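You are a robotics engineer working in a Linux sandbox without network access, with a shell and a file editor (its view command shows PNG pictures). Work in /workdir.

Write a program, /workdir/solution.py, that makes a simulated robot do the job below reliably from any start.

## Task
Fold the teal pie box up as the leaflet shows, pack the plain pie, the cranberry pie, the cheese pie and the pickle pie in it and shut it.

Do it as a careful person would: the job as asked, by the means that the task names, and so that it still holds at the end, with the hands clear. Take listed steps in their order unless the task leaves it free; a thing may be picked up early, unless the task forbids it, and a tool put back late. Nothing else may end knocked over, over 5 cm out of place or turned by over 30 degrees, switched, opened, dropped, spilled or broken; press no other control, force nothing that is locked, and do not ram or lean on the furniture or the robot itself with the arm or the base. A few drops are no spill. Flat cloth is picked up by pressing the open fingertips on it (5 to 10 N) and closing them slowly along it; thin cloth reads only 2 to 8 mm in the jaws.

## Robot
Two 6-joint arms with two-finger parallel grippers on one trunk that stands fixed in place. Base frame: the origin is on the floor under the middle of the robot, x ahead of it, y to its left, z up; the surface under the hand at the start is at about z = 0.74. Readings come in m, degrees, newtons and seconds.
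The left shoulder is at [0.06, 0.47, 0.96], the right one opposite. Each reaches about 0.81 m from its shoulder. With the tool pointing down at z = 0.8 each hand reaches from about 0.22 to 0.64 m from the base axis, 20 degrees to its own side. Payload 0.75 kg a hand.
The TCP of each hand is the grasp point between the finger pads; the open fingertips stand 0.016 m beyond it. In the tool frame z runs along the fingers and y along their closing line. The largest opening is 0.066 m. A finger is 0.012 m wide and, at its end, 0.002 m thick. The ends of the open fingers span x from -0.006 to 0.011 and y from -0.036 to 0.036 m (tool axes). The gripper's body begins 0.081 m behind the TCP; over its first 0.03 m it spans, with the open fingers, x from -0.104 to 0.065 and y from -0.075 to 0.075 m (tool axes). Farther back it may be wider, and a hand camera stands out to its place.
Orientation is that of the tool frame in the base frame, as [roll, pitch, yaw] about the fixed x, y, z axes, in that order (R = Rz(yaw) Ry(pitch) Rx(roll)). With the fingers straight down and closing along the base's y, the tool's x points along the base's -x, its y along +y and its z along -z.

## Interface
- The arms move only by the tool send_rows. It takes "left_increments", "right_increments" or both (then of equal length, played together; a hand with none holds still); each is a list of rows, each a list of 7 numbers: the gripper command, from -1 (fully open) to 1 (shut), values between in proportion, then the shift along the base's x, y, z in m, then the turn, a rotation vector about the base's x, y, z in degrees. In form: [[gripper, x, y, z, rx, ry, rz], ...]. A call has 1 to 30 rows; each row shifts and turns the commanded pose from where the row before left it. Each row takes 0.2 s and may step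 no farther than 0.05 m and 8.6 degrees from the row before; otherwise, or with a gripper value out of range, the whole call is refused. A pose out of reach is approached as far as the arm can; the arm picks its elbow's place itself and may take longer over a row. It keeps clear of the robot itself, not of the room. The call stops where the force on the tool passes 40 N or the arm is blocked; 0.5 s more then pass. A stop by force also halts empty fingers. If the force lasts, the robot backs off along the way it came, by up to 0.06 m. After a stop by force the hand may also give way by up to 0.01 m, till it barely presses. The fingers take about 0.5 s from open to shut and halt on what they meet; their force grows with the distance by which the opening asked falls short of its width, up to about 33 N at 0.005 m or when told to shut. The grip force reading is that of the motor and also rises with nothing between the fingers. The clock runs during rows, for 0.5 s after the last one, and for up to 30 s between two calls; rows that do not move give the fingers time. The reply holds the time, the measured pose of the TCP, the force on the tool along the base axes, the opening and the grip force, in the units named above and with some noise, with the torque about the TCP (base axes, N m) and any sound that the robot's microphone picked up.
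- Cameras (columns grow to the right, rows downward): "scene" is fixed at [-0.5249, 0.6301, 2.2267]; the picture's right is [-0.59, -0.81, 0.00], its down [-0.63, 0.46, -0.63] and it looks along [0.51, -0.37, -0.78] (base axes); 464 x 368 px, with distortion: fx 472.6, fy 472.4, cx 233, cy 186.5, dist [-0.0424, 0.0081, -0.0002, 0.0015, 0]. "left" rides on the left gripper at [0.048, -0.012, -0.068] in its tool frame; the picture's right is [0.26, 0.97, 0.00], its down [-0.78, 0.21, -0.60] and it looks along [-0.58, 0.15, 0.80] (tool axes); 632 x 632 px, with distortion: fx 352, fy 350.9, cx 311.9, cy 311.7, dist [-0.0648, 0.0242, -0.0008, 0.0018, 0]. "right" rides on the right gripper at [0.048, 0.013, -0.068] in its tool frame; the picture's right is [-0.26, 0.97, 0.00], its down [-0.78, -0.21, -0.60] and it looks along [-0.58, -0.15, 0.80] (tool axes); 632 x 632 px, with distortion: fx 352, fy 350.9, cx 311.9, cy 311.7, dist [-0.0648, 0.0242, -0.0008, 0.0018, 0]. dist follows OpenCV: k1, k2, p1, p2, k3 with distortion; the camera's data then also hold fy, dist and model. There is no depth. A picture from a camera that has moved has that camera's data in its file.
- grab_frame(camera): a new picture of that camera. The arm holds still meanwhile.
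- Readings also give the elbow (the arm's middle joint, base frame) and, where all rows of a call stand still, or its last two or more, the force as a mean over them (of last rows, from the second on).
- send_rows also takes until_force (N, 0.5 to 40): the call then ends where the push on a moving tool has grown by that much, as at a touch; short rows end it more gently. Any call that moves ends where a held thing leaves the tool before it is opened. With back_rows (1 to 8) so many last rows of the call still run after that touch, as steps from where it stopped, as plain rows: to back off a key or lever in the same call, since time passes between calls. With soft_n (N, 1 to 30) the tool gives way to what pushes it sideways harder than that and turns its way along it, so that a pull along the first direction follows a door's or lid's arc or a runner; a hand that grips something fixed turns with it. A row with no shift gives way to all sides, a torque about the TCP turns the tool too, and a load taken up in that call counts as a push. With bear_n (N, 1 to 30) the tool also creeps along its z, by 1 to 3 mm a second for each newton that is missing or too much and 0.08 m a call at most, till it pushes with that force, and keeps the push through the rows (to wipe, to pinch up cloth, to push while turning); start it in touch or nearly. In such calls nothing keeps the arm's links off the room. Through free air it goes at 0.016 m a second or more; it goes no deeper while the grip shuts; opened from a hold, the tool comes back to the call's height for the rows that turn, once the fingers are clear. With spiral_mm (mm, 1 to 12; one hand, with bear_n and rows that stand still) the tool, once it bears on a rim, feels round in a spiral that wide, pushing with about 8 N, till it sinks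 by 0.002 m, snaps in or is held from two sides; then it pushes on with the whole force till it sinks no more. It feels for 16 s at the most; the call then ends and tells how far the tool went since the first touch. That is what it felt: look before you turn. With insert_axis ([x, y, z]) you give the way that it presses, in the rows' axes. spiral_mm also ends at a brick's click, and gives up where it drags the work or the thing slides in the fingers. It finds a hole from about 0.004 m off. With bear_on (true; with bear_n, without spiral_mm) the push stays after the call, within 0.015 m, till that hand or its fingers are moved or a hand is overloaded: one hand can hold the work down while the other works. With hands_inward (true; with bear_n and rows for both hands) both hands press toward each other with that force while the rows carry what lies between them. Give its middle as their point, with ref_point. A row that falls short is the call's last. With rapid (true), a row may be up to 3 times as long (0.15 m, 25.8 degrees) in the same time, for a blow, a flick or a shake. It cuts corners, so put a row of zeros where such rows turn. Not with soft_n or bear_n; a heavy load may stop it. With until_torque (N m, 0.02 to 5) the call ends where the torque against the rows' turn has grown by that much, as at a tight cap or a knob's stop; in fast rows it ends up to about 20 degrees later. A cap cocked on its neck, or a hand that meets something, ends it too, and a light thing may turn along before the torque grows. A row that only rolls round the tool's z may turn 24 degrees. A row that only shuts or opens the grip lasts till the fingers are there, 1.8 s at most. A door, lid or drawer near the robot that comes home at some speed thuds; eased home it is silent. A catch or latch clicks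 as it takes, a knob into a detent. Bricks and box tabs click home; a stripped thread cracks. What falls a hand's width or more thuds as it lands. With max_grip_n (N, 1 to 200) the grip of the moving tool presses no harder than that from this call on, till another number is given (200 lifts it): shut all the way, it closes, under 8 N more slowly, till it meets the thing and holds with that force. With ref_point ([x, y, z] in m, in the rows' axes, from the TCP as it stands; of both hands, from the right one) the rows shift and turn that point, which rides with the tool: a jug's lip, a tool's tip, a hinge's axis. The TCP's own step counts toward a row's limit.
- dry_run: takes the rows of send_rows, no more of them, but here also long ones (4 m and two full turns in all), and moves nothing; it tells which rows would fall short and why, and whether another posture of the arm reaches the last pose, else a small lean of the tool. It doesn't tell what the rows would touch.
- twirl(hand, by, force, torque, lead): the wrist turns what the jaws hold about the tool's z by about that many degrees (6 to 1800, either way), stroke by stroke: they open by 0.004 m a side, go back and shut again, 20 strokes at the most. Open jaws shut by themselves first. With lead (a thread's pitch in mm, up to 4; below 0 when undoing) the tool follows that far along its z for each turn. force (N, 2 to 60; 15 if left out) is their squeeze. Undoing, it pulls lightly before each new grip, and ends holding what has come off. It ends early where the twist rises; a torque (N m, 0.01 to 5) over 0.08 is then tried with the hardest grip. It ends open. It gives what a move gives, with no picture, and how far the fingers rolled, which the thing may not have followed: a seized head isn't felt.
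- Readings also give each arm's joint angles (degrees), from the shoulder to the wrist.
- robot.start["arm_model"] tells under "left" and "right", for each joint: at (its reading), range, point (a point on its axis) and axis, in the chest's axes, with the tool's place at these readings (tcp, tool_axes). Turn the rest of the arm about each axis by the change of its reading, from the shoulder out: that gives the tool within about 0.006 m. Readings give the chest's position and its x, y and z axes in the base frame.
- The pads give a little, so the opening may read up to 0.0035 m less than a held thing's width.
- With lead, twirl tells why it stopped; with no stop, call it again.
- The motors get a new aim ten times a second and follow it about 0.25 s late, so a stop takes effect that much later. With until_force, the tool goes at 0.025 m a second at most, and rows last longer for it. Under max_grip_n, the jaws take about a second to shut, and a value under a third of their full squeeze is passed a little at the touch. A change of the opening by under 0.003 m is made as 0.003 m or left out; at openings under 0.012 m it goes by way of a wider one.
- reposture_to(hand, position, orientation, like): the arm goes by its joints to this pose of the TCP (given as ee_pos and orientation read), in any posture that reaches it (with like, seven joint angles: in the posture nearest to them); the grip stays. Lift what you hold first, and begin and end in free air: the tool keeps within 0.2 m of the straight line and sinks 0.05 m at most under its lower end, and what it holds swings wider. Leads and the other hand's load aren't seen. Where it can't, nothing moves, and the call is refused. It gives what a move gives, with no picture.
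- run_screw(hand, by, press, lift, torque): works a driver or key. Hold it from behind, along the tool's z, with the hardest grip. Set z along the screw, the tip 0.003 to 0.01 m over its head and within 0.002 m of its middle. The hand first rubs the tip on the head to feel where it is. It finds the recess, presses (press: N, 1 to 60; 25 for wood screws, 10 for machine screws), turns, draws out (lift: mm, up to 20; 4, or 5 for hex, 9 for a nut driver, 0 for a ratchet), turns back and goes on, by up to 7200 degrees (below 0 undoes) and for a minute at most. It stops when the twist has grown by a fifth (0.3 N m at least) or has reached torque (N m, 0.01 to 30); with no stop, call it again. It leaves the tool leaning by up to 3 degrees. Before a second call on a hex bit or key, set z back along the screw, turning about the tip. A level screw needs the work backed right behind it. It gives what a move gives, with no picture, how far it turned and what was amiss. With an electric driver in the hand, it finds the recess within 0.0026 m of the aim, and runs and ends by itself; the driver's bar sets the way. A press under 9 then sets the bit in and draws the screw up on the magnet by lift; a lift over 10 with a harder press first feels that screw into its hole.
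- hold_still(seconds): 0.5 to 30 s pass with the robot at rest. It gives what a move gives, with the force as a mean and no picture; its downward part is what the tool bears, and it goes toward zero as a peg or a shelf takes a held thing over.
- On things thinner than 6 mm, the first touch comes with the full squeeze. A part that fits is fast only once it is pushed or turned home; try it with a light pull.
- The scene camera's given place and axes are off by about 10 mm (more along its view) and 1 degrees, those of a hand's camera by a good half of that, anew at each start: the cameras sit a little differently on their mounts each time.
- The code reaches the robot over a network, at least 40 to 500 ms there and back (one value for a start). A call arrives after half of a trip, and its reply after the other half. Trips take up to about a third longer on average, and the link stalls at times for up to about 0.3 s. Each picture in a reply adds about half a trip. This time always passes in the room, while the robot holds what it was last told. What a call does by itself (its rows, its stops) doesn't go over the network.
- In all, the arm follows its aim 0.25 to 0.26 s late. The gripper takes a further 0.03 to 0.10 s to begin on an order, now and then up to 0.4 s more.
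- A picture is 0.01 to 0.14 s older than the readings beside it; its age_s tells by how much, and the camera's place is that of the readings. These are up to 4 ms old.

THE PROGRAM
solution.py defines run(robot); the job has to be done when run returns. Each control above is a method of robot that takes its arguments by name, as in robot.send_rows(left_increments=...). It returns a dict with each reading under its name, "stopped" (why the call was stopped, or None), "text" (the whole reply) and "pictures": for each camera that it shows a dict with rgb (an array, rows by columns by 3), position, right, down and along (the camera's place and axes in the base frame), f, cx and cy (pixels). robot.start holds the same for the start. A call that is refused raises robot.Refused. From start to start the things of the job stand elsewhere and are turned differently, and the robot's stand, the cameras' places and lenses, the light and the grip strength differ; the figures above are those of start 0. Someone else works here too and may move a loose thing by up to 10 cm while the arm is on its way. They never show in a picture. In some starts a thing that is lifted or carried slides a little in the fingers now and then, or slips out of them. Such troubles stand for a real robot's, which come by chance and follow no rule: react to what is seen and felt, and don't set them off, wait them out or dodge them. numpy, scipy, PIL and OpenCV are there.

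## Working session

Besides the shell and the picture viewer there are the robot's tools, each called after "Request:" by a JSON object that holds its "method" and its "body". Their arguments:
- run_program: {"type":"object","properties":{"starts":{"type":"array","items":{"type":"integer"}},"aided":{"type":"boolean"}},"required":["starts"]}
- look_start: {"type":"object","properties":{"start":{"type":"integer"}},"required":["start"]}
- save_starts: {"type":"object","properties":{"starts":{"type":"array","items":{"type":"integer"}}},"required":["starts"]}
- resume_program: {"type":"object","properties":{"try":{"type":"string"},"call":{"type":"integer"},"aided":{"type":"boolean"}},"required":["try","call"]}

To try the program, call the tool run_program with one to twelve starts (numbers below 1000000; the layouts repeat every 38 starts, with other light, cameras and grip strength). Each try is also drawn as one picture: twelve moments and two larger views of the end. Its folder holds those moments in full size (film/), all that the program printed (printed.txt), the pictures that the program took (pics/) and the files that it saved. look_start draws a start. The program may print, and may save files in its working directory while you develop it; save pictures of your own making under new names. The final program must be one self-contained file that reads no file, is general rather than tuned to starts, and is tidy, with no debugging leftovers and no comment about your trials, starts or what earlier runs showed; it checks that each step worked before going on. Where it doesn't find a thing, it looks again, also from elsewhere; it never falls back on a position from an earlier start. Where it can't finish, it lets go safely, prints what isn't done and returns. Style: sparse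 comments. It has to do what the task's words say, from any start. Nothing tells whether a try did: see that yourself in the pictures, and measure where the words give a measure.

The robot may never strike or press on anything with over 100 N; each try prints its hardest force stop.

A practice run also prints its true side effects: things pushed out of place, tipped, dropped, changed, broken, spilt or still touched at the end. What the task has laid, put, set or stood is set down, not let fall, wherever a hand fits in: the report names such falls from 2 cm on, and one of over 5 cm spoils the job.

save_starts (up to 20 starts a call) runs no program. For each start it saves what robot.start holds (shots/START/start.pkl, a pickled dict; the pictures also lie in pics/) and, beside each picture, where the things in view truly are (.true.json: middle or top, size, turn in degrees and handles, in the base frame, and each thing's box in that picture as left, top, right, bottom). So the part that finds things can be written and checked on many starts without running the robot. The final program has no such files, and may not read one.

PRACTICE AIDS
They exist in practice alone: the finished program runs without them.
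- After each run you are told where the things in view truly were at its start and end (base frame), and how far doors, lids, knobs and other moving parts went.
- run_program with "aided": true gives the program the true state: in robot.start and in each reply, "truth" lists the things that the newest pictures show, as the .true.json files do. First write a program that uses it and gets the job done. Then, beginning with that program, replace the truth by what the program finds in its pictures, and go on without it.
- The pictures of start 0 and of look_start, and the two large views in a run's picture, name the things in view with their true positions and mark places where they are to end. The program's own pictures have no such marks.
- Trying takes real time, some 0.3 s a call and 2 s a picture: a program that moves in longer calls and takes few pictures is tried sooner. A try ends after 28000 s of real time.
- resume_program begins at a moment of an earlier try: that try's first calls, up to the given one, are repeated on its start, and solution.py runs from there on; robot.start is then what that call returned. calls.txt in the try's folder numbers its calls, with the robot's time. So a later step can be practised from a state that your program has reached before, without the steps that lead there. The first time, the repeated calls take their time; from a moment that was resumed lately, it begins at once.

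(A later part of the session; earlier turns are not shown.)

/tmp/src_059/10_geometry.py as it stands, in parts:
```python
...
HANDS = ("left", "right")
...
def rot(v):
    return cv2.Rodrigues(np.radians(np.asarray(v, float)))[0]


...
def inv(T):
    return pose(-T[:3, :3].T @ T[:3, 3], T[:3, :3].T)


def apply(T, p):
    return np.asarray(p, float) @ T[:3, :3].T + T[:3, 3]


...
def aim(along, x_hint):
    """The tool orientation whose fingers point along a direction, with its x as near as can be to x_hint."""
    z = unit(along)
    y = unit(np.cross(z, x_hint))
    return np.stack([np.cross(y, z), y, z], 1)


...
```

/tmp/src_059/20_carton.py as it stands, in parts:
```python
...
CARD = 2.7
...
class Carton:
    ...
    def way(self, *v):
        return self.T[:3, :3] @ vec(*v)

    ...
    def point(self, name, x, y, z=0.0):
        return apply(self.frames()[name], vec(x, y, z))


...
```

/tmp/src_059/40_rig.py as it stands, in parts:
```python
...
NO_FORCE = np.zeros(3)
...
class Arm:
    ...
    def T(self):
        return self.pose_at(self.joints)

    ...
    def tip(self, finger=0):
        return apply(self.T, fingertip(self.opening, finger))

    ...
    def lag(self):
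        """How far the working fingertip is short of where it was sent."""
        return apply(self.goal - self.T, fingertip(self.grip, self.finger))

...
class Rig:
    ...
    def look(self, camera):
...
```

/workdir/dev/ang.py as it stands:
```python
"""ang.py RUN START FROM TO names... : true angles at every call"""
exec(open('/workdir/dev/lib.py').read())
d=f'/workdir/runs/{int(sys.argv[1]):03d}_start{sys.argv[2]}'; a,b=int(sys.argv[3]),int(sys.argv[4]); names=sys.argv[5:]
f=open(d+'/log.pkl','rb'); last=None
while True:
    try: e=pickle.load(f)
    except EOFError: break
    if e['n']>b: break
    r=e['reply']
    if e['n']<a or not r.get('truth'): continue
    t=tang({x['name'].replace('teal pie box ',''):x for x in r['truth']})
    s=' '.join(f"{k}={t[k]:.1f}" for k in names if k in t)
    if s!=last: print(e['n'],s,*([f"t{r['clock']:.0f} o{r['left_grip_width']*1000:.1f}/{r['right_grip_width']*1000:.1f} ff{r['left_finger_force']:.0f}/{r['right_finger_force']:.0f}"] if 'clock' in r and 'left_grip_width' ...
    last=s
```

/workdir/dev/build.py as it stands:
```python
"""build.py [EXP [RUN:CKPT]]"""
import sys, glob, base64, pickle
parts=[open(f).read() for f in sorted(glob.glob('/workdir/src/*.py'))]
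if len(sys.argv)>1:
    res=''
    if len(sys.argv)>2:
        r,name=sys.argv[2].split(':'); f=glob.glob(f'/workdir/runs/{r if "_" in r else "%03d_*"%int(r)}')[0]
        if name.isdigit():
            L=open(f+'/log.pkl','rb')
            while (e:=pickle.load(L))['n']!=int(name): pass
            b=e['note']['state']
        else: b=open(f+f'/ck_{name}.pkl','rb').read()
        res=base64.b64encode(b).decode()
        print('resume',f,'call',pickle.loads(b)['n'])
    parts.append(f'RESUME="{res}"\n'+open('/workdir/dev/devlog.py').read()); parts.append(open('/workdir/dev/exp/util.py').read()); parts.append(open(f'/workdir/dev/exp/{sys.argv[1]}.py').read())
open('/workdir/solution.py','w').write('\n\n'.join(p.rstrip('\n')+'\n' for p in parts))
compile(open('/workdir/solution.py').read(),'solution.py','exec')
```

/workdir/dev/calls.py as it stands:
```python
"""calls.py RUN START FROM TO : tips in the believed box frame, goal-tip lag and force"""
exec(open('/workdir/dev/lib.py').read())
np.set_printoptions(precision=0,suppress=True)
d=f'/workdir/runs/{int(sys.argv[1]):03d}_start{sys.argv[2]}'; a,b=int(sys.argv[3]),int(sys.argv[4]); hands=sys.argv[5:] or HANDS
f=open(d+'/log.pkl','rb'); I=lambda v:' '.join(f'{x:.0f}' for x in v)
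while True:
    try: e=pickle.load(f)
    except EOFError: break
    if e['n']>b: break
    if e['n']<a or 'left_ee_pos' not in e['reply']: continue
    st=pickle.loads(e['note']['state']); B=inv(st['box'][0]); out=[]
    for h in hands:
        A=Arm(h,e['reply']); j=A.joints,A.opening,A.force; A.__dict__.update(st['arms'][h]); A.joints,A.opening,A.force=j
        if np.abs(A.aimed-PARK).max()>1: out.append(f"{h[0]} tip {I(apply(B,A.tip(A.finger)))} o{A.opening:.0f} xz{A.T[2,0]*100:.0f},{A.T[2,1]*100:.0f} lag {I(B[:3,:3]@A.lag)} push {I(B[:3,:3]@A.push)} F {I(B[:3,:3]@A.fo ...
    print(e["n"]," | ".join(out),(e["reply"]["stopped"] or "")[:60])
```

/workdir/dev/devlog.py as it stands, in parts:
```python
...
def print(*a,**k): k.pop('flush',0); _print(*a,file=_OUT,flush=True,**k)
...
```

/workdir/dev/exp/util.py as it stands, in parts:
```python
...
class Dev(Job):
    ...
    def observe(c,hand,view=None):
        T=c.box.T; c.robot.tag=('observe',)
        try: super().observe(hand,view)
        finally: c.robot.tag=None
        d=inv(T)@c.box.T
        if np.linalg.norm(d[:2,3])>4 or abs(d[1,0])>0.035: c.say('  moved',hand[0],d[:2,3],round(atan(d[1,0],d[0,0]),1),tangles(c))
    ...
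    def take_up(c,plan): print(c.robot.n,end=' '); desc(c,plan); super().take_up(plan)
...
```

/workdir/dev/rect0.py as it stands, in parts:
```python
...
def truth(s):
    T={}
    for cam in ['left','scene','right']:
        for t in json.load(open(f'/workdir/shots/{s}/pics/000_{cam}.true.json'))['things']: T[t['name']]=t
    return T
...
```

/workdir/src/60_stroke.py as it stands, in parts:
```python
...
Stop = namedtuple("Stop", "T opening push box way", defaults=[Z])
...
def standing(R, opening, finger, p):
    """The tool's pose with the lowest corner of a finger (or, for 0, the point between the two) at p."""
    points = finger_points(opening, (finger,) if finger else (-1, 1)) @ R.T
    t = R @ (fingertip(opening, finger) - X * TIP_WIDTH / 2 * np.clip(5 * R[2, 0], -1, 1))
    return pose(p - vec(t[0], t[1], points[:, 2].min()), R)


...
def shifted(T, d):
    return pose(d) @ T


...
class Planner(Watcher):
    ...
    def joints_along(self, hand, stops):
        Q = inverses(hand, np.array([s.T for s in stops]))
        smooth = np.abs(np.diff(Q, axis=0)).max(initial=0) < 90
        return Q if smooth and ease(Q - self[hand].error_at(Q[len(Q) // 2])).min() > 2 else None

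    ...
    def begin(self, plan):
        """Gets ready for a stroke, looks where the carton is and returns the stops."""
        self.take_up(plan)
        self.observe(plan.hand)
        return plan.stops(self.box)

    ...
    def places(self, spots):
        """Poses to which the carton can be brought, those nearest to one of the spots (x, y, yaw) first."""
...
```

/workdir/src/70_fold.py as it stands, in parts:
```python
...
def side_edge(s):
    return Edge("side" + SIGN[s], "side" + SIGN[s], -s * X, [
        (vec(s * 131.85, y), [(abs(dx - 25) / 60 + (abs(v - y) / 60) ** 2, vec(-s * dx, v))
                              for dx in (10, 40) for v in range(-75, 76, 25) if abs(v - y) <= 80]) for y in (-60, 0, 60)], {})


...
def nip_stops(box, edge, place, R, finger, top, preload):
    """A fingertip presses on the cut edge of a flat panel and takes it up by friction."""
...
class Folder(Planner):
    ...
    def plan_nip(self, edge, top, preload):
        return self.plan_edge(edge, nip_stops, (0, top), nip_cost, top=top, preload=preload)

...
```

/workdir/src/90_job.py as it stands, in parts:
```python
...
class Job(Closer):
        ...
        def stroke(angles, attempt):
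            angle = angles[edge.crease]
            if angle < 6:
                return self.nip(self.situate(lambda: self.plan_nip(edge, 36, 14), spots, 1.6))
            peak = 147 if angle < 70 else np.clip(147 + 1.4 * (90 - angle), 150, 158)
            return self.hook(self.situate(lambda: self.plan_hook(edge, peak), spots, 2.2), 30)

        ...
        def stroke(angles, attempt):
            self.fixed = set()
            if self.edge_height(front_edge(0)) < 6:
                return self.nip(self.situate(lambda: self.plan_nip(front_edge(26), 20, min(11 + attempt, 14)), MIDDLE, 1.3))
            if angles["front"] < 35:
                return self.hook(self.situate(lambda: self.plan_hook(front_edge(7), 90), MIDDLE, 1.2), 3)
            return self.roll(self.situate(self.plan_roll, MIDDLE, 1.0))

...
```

```bash
cd /workdir && python3 dev/calls.py 62 31 88 96; python3 dev/ang.py 62 31 88 96 side+; python3 dev/calls.py 62 31 261 268;  python3 dev/ang.py 62 31 261 268 side-; python3 dev/calls.py 62 31 181 184;
```

```text
88 l tip 142 -4 5 o44 xz-41,-22 lag -2 0 -3 push 0 0 -3 F -1 1 6 | r tip -37 6 6 o66 xz59,0 lag -1 1 -0 push 0 0 -22 F 5 6 20 
89 l tip 135 -3 5 o44 xz-41,-23 lag -2 -2 -3 push -1 -0 -2 F 9 -6 -1 | r tip -38 6 6 o66 xz59,0 lag -1 1 -0 push 0 0 -22 F 6 8 21 
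90 l tip 131 -2 5 o46 xz-41,-23 lag 2 -2 -3 push -14 -0 -2 F 15 4 5 | r tip -38 7 6 o66 xz59,0 lag -0 1 -0 push 7 0 -22 F -4 7 15 
91 l tip 129 -3 6 o46 xz-40,-24 lag 5 -2 0 push -14 0 0 F 18 -1 -4 | r tip -38 6 6 o66 xz59,0 lag -0 2 -0 push 7 -0 -22 F -7 2 16 
92 l tip 128 -2 12 o46 xz-41,-23 lag 1 -2 -3 push -14 -0 1 F 24 -4 -4 | r tip -38 6 6 o66 xz59,0 lag -0 2 -0 push 7 0 -22 F -9 1 18 
93 l tip 128 -2 13 o46 xz-41,-23 lag 1 -2 -2 push -15 0 1 F 25 -4 -5 | r tip -38 6 6 o66 xz59,-0 lag 0 2 -0 push 7 -0 -22 F -9 0 18 
94 l tip 127 -2 16 o47 xz-41,-23 lag 1 -2 -1 push -15 0 -0 F 21 -2 -4 | r tip -38 6 6 o66 xz59,0 lag 0 2 -0 push 7 -0 -22 F -10 0 19 
95 l tip 61 -41 11 o44 xz-38,-28 lag 64 37 8 push -15 -0 -2 F 6 -6 -4 | r tip -38 5 5 o66 xz59,0 lag -0 2 0 push 7 0 -22 F -9 0 16 
88 side+=0.0 t190 o43.6/66.0 ff0/0
91 side+=1.4 t193 o46.2/66.0 ff7/0
92 side+=9.2 t194 o46.5/66.0 ff8/0
93 side+=10.7 t195 o46.5/66.0 ff9/0
94 side+=13.5 t196 o46.9/66.0 ff9/0
95 side+=0.0 t197 o43.9/65.7 ff0/0
261 l tip 7 21 6 o65 xz30,0 lag 1 -0 -1 push 0 0 -22 F 0 -3 25 | r tip -139 -1 2 o44 xz10,-35 lag -0 -1 -0 push 0 0 -3 F -4 -3 8 
262 l tip 7 21 6 o65 xz30,0 lag 1 -0 -1 push -0 -0 -22 F 0 -1 28 | r tip -133 -1 1 o44 xz10,-34 lag 1 -1 -0 push 1 0 -2 F -7 -4 4 
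263 l tip 7 22 5 o66 xz30,0 lag 0 -1 -1 push -7 -0 -22 F 9 0 24 | r tip -132 -0 1 o47 xz11,-35 lag -1 -2 -0 push 14 0 -2 F -16 1 -1 
264 l tip 7 22 5 o66 xz30,0 lag 0 -1 -1 push -7 -0 -22 F 9 1 26 | r tip -132 -1 3 o46 xz11,-35 lag -1 -2 2 push 14 0 0 F -15 4 -6 
265 l tip 7 22 5 o66 xz30,0 lag 0 -1 -1 push -7 0 -22 F 10 -0 26 | r tip -132 -0 7 o46 xz11,-35 lag 0 -2 4 push 14 -0 0 F -14 3 -5 
266 l tip 7 22 5 o66 xz30,0 lag 0 -1 -1 push -7 -0 -22 F 11 -0 26 | r tip -131 -0 11 o47 xz11,-35 lag 1 -2 4 push 15 0 0 F -13 4 -5 
267 l tip 7 22 6 o66 xz31,0 lag 0 -1 -1 push -7 -0 -22 F 10 -1 29 | r tip -80 -46 32 o44 xz9,-39 lag -47 44 -12 push 15 0 -0 F 1 -0 -3 
261 side-=0.0 t620 o65.3/43.9 ff0/0
264 side-=2.2 t624 o66.0/46.5 ff1/8
265 side-=7.1 t624 o66.0/46.5 ff0/7
266 side-=12.5 t626 o66.0/46.9 ff1/9
267 side-=0.1 t627 o66.0/43.9 ff0/0
181 l tip 5 -1 6 o65 xz31,-1 lag 0 -0 -2 push -7 -0 -22 F 8 -0 23 | r tip -138 6 -4 o47 xz24,26 lag 4 -1 5 push 14 0 -2 F -21 -1 -4 
182 l tip 4 -1 6 o65 xz31,-0 lag 1 -1 -2 push -7 0 -22 F 6 1 23 | r tip -138 6 -4 o47 xz24,26 lag 4 -1 9 push 14 -0 0 F -12 9 -14 
183 l tip 4 -1 6 o65 xz31,-0 lag 1 -0 -2 push -7 -0 -22 F 10 -2 26 | r tip -138 3 -2 o46 xz24,25 lag 4 1 19 push 14 0 1 F -4 17 -13 
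184 l tip 4 -1 6 o66 xz31,-0 lag 1 -0 -2 push -7 0 -22 F -1 1 3 | r tip -129 -4 5 o44 xz23,25 lag -2 8 25 push 15 -0 1 F -3 -5 1 stopped in row 5 (left hand): the force on the tool passed i
```

```bash
cd /workdir && cat > dev/exp/mu.py <<'E'
QUICK=1
def run(robot):
    c=begin(robot,Dev); edge=side_edge(-1); edge=edge._replace(places=edge.places[1:2])
    for h in HANDS: c.look(h)
    plan=c.plan_nip(edge,36,14); c.take_up(plan); h=plan.hand; arm=c[h]; f=plan.finger; c.observe(h)
    box=c.box; inward=box.way(1,0,0); along=box.way(0,1,0); B=inv(box.T)
    for lean in (14,4,8):
        R=box.T[:3,:3]@rot(-Y*lean)@aim(-Z,Y)
        if -f*R[:,1]@inward<0: R=R@rot(Z*180)
        p=box.point('side-',-131.85,0,-CARD/2)
        st=lambda p,push=NO_FORCE: Stop(standing(R,56,f,p),56,push,box)
        if c.joints_along(h,[st(p)]) is None: print('no reach',lean); continue
        c.stroke(h,[st(p-inward*9+Z*15),st(p-inward*7),st(p-inward*7,-3*Z),st(p,inward-2*Z),st(p,8*inward-2*Z)],step=3.5)
        out=[]
        for g in (0,-2,-4,-6,-8,0,2,4,6,8):
            y0=apply(B,arm.tip(f))[1] if g==0 else y0
            if out and abs(apply(B,arm.tip(f))[1]-y0)>6 and g: continue
            c.stroke(h,[st(p+along*(y0 if len(out) else 0),8*inward-1*Z+along*g)]*2); t=apply(B,arm.tip(f)); out.append(f'{g}:{t[0]:.1f},{t[1]:.1f},{t[2]:.1f} o{arm.opening:.1f}')
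        print(c.robot.n,lean,' | '.join(out))
        c.stroke(h,[st(p+along*t[1]),st(p-inward*9+Z*15)])
E
python3 dev/build.py mu 062_start31:252; grep -n "def aim" -A6 src/10_geometry.py
```

```text
resume /workdir/runs/062_start31 call 252
94:def aim(along, x_hint):
95-    """The tool orientation whose fingers point along a direction, with its x as near as can be to x_hint."""
96-    z = unit(along)
97-    y = unit(np.cross(z, x_hint))
98-    return np.stack([np.cross(y, z), y, z], 1)
99-
100-
```

Request:
{"method": "resume_program", "body": {"try": "062_start31", "call": 252, "aided": true}}

```text
start 31: the program ran to its end; ended at 659 s after 42 calls; force stops 1, the hardest at 40 N; side effects: pie box is still touched; picture: runs/066_start31/film.png
truly, at the start (base frame, m): teal pie box middle [0.501, 0.212, 0.741], turned 13.0 degrees; plain pie middle [0.571, -0.145, 0.76], turned -154.0 degrees; teal pie box inside top [0.501, 0.214, 0.743], turned 13.0 degrees; cranberry pie middle [0.492, -0.184, 0.76], turned -114.0 degrees; cheese pie middle [0.61, -0.224, 0.76], turned -74.0 degrees; pickle pie middle [0.531, -0.263, 0.76], turned -34.0 degrees; teal pie box left side middle [0.395, 0.187, 0.741], turned to 0.0 degrees (shut 90.0, open 0.0); teal pie box left front ear middle [0.422, 0.073, 0.741], turned to -0.0 degrees (shut 90.0, open 0.0); teal pie box left back ear middle [0.369, 0.298, 0.741], turned to 0.0 degrees (shut 90.0, open 0.0); teal pie box front wall middle [0.528, 0.101, 0.741], turned to -0.0 degrees (shut 90.0, open 0.0); teal pie box back wall middle [0.475, 0.323, 0.741], turned to -0.0 degrees (shut 90.0, open 0.0); teal pie box wall top middle [0.533, 0.076, 0.741], turned to -0.0 degrees (shut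 90.0, open 0.0); teal pie box inner wall middle [0.539, 0.051, 0.741], turned to 0.0 degrees (shut 90.0, open 0.0); teal pie box left lid wing middle [0.353, 0.41, 0.741], turned to 0.0 degrees (shut 90.0, open 0.0); teal pie box right side middle [0.608, 0.237, 0.741], turned to 0.0 degrees (shut 90.0, open 0.0); teal pie box lid middle [0.45, 0.429, 0.741], turned to 0.0 degrees (shut 90.0, open 0.0)
truly, at the end (base frame, m): teal pie box middle [0.42, 0.08, 0.741], turned 23.0 degrees; plain pie middle [0.571, -0.145, 0.76], turned -154.0 degrees; teal pie box inside top [0.419, 0.082, 0.743], turned 23.0 degrees; cranberry pie middle [0.492, -0.184, 0.76], turned -114.0 degrees; cheese pie middle [0.61, -0.224, 0.76], turned -74.0 degrees; pickle pie middle [0.531, -0.263, 0.76], turned -34.0 degrees; teal pie box left side middle [0.32, 0.037, 0.742], turned to 1.3 degrees (shut 90.0, open 0.0); teal pie box right side middle [0.498, 0.114, 0.764], turned to 92.3 degrees (shut 90.0, open 0.0); teal pie box back wall middle [0.374, 0.185, 0.741], turned to 0.0 degrees (shut 90.0, open 0.0); teal pie box front wall middle [0.465, -0.025, 0.742], turned to 0.1 degrees (shut 90.0, open 0.0); teal pie box left front ear middle [0.366, -0.07, 0.742], turned to 0.3 degrees (shut 90.0, open 0.0); teal pie box left back ear middle [0.275, 0.141, 0.742], turned to 0.3 degrees (shut 90.0, open 0.0); teal pie box right back ear middle [0.468, 0.22, 0.764], turned to -34.2 degrees (shut 90.0, open 0.0); teal pie box wall top middle [0.475, -0.049, 0.742], turned to -0.0 degrees (shut 90.0, open 0.0); teal pie box right front ear middle [0.557, 0.018, 0.765], turned to -34.1 degrees (shut 90.0, open 0.0); teal pie box inner wall middle [0.486, -0.072, 0.742], turned to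 -0.0 degrees (shut 90.0, open 0.0)
truly, parts that move: teal pie box left side turns from 90 (shut) to 0 (open) degrees: 0 at the start, 0 to 12.3 on the way, 1.3 at the end; teal pie box left front ear turns from 90 (shut) to 0 (open) degrees: -0 at the start, -0 to 0.3 on the way, 0.3 at the end; teal pie box left back ear turns from 90 (shut) to 0 (open) degrees: 0 at the start, 0 to 0.3 on the way, 0.3 at the end; teal pie box front wall turns from 90 (shut) to 0 (open) degrees: -0 at the start, -0 to 0.3 on the way, 0.1 at the end; teal pie box back wall turns from 90 (shut) to 0 (open) degrees: -0 at the start, -0.1 to -0 on the way, 0 at the end; teal pie box wall top turns from 90 (shut) to 0 (open) degrees: -0 at the start, -0 to -0 on the way, -0 at the end; teal pie box inner wall turns from 90 (shut) to 0 (open) degrees: 0 at the start, 0 to 0 on the way, -0 at the end; teal pie box left lid wing turns from 90 (shut) to 0 (open) degrees: 0 at the start, 0 to 0 on the way, 0 at the end
```

```bash
cd /workdir && cat runs/066_start31/dev.txt | cut -c1-330
```

```text
254 PLAN 1.70 r-1 at [-124, -5, 24] z [33, -15, -93] y [93, -10, 34] ease 14 hold [13, 2]
271 14 0:-131.1,-0.1,0.8 o57.8 | -2:-131.0,0.0,0.4 o57.8 | -4:-131.1,-0.1,0.5 o57.4 | -6:-130.9,-0.3,0.4 o57.4 | -8:-130.9,-1.4,0.3 o57.4 | 0:-131.2,-2.6,0.4 o57.1 | 2:-131.2,-2.6,0.6 o56.8 | 4:-131.3,-2.2,1.5 o57.1 | 6:-123.8,6.3,8.4 o56.1
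283 4 0:-131.1,-0.8,1.5 o57.8 | -2:-131.0,-0.7,-0.1 o57.1 | -4:-131.0,-4.1,-0.3 o57.1 | -6:-131.3,-6.1,-0.1 o57.4 | -8:-131.2,-9.2,-0.6 o57.4 | 0:-131.2,-10.1,-0.1 o57.1 | 2:-131.3,-10.2,-0.1 o57.4 | 4:-130.9,-9.4,-0.4 o57.8 | 6:-131.4,-3.4,0.1 o56.8 | 8:-130.9,3.8,3.3 o56.1
293 8 0:-130.7,-1.0,0.0 o57.8 | -2:-130.8,-1.1,-0.1 o57.1 | -4:-130.7,-3.3,-0.2 o57.1 | -6:-130.8,-8.5,0.3 o57.4 | 0:-131.0,-8.8,0.1 o57.1 | 2:-131.2,-8.9,0.3 o57.1 | 4:-131.1,-8.0,1.4 o57.1 | 6:-125.6,-0.1,7.1 o56.1
```

```bash
cd /workdir; cat > dev/exp/mu.py <<'E'
QUICK=1
def run(robot):
    c=begin(robot,Dev); edge=side_edge(-1); edge=edge._replace(places=edge.places[1:2])
    for h in HANDS: c.look(h)
    plan=c.plan_nip(edge,36,14); c.take_up(plan); h=plan.hand; arm=c[h]; f=plan.finger; c.observe(h)
    R=plan.stops(c.box)[1].T[:3,:3]
    def side():
        return c.robot.truth['left side']['now']
    for P,lat in ((9,0),(9,-2),(9,2),(9,-4),(12,-2),(6,-1)):
        box=c.box; along=box.way(0,1,0); B=inv(box.T)
        stops=nip_stops(box,edge,edge.places[0][0],R,f,14,P)
        stops=[s._replace(push=s.push+along*lat*(i>=4)) for i,s in enumerate(stops)]
        c.stroke(h,stops[:1])
        for part in (stops[1:3],stops[3:4],stops[4:5]): c.stroke(h,part,step=3.5)
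        out=[f'o{arm.opening:.1f}']; extra=0
        for stop in stops[5:-2]:
            c.stroke(h,[stop._replace(T=shifted(stop.T,extra*stop.way))]); lag=arm.lag-extra*stop.way
            t=apply(B,arm.tip(f)); out.append(f'{side():.1f} y{t[1]:.1f} z{t[2]:.1f} o{arm.opening:.1f}')
            if np.linalg.norm(lag)>15: break
            extra=np.clip(extra+0.7*lag@stop.way,-5,10)
        else:
            c.stroke(h,stops[-2:])
        print(c.robot.n,P,lat,' | '.join(out))
        c.stroke(h,[Stop(shifted(arm.T,Z*25),44,NO_FORCE,None)]); print('   rest',side())
E
python3 dev/build.py mu 062_start31:252
```

```text
resume /workdir/runs/062_start31 call 252
```

Request:
{"method": "resume_program", "body": {"try": "062_start31", "call": 252, "aided": true}}

```text
start 31: the program ran to its end; ended at 706 s after 76 calls; force stops 0; side effects: pie box is still touched; picture: runs/067_start31/film.png
truly, at the start (base frame, m): teal pie box middle [0.501, 0.212, 0.741], turned 13.0 degrees; plain pie middle [0.571, -0.145, 0.76], turned -154.0 degrees; teal pie box inside top [0.501, 0.214, 0.743], turned 13.0 degrees; cranberry pie middle [0.492, -0.184, 0.76], turned -114.0 degrees; cheese pie middle [0.61, -0.224, 0.76], turned -74.0 degrees; pickle pie middle [0.531, -0.263, 0.76], turned -34.0 degrees; teal pie box left side middle [0.395, 0.187, 0.741], turned to 0.0 degrees (shut 90.0, open 0.0); teal pie box left front ear middle [0.422, 0.073, 0.741], turned to -0.0 degrees (shut 90.0, open 0.0); teal pie box left back ear middle [0.369, 0.298, 0.741], turned to 0.0 degrees (shut 90.0, open 0.0); teal pie box front wall middle [0.528, 0.101, 0.741], turned to -0.0 degrees (shut 90.0, open 0.0); teal pie box back wall middle [0.475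, 0.323, 0.741], turned to -0.0 degrees (shut 90.0, open 0.0); teal pie box wall top middle [0.533, 0.076, 0.741], turned to -0.0 degrees (shut 90.0, open 0.0); teal pie box inner wall middle [0.539, 0.051, 0.741], turned to 0.0 degrees (shut 90.0, open 0.0); teal pie box left lid wing middle [0.353, 0.41, 0.741], turned to 0.0 degrees (shut 90.0, open 0.0); teal pie box right side middle [0.608, 0.237, 0.741], turned to 0.0 degrees (shut 90.0, open 0.0); teal pie box lid middle [0.45, 0.429, 0.741], turned to 0.0 degrees (shut 90.0, open 0.0)
truly, at the end (base frame, m): teal pie box middle [0.42, 0.08, 0.741], turned 24.0 degrees; plain pie middle [0.571, -0.145, 0.76], turned -154.0 degrees; teal pie box inside top [0.419, 0.082, 0.743], turned 24.0 degrees; cranberry pie middle [0.492, -0.184, 0.76], turned -114.0 degrees; cheese pie middle [0.61, -0.224, 0.76], turned -74.0 degrees; pickle pie middle [0.531, -0.263, 0.76], turned -34.0 degrees; teal pie box left side middle [0.32, 0.037, 0.742], turned to 0.7 degrees (shut 90.0, open 0.0); teal pie box right side middle [0.499, 0.115, 0.764], turned to 92.3 degrees (shut 90.0, open 0.0); teal pie box left front ear middle [0.367, -0.07, 0.742], turned to 0.3 degrees (shut 90.0, open 0.0); teal pie box back wall middle [0.374, 0.185, 0.741], turned to 0.0 degrees (shut 90.0, open 0.0); teal pie box front wall middle [0.466, -0.024, 0.742], turned to 0.1 degrees (shut 90.0, open 0.0); teal pie box right back ear middle [0.468, 0.22, 0.764], turned to -34.2 degrees (shut 90.0, open 0.0); teal pie box wall top middle [0.476, -0.048, 0.742], turned to -0.0 degrees (shut 90.0, open 0.0); teal pie box right front ear middle [0.558, 0.018, 0.765], turned to -34.1 degrees (shut 90.0, open 0.0); teal pie box left back ear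 middle [0.275, 0.141, 0.742], turned to 0.3 degrees (shut 90.0, open 0.0); teal pie box inner wall middle [0.486, -0.072, 0.742], turned to -0.0 degrees (shut 90.0, open 0.0)
truly, parts that move: teal pie box left side turns from 90 (shut) to 0 (open) degrees: 0 at the start, 0 to 9.2 on the way, 0.7 at the end; teal pie box left front ear turns from 90 (shut) to 0 (open) degrees: -0 at the start, -0 to 0.3 on the way, 0.3 at the end; teal pie box left back ear turns from 90 (shut) to 0 (open) degrees: 0 at the start, 0 to 0.3 on the way, 0.3 at the end; teal pie box front wall turns from 90 (shut) to 0 (open) degrees: -0 at the start, -0 to 0.1 on the way, 0.1 at the end; teal pie box back wall turns from 90 (shut) to 0 (open) degrees: -0 at the start, -0.1 to -0 on the way, 0 at the end; teal pie box wall top turns from 90 (shut) to 0 (open) degrees: -0 at the start, -0 to -0 on the way, -0 at the end; teal pie box inner wall turns from 90 (shut) to 0 (open) degrees: 0 at the start, 0 to 0 on the way, -0 at the end; teal pie box left lid wing turns from 90 (shut) to 0 (open) degrees: 0 at the start, 0 to 0 on the way, 0 at the end
```

```bash
cd /workdir; cat runs/067_start31/dev.txt | cut -c1-330
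```

```text
254 PLAN 1.70 r-1 at [-124, -5, 24] z [33, -15, -93] y [93, -10, 34] ease 14 hold [13, 2]
272 9 0 o45.5 | 0.9 y-1.3 z1.8 o45.9 | 1.7 y-1.4 z2.8 o45.5 | 2.5 y-1.4 z3.2 o45.9 | 4.8 y-1.1 z5.0 o45.9 | 7.9 y-1.1 z7.2 o45.9 | -0.0 y-6.2 z15.9 o43.9 | 0.0 y-25.1 z19.1 o43.9
   rest 0.0
283 9 -2 o45.9 | 0.4 y0.0 z1.6 o45.9 | 1.3 y-0.0 z2.2 o45.9 | 3.8 y-0.1 z4.2 o45.5 | 6.1 y-0.1 z6.2 o45.9 | 0.1 y-3.0 z10.7 o43.9 | 0.1 y-32.1 z20.6 o43.9
   rest 0.1
293 9 2 o45.9 | 0.1 y1.5 z1.2 o45.9 | 0.6 y1.6 z1.7 o45.5 | 4.0 y1.4 z4.3 o45.5 | 6.6 y1.6 z6.4 o45.5 | 0.1 y-8.4 z18.9 o43.9
   rest 0.1
306 9 -4 o45.5 | 0.1 y0.1 z1.1 o45.9 | 1.7 y-2.2 z2.6 o45.9 | 1.6 y-4.0 z3.8 o46.2 | 2.5 y-4.2 z5.3 o46.2 | 4.3 y-4.0 z6.5 o46.2 | 6.8 y-4.4 z8.7 o45.9 | 9.2 y-4.0 z10.5 o45.9
   rest 0.1
317 12 -2 o46.2 | 0.1 y1.4 z1.3 o46.2 | 0.5 y1.4 z1.6 o46.2 | 4.9 y1.4 z4.9 o46.2 | 6.9 y1.5 z6.1 o46.2 | 7.5 y1.1 z7.2 o45.9 | 0.2 y-47.5 z20.8 o43.9
   rest 0.2
327 6 -1 o45.2 | 0.8 y0.7 z1.9 o45.2 | 1.6 y0.8 z2.6 o45.2 | 3.9 y0.5 z4.5 o45.2 | 4.9 y0.6 z5.3 o45.2 | 0.7 y-21.7 z14.1 o43.9
   rest 0.7
```

```bash
cd /workdir && ls && wc -l src/*.py
```

```text
dev
pics
runs
shots
solution.py
src
start0
view
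   156 src/10_geometry.py
   119 src/20_carton.py
   195 src/30_vision.py
   104 src/35_find.py
   134 src/36_things.py
   109 src/38_room.py
   253 src/40_rig.py
   216 src/50_survey.py
    63 src/55_watch.py
   388 src/60_stroke.py
   260 src/70_fold.py
    75 src/75_lid.py
    88 src/77_pies.py
    93 src/80_close.py
   183 src/90_job.py
  2436 total
```

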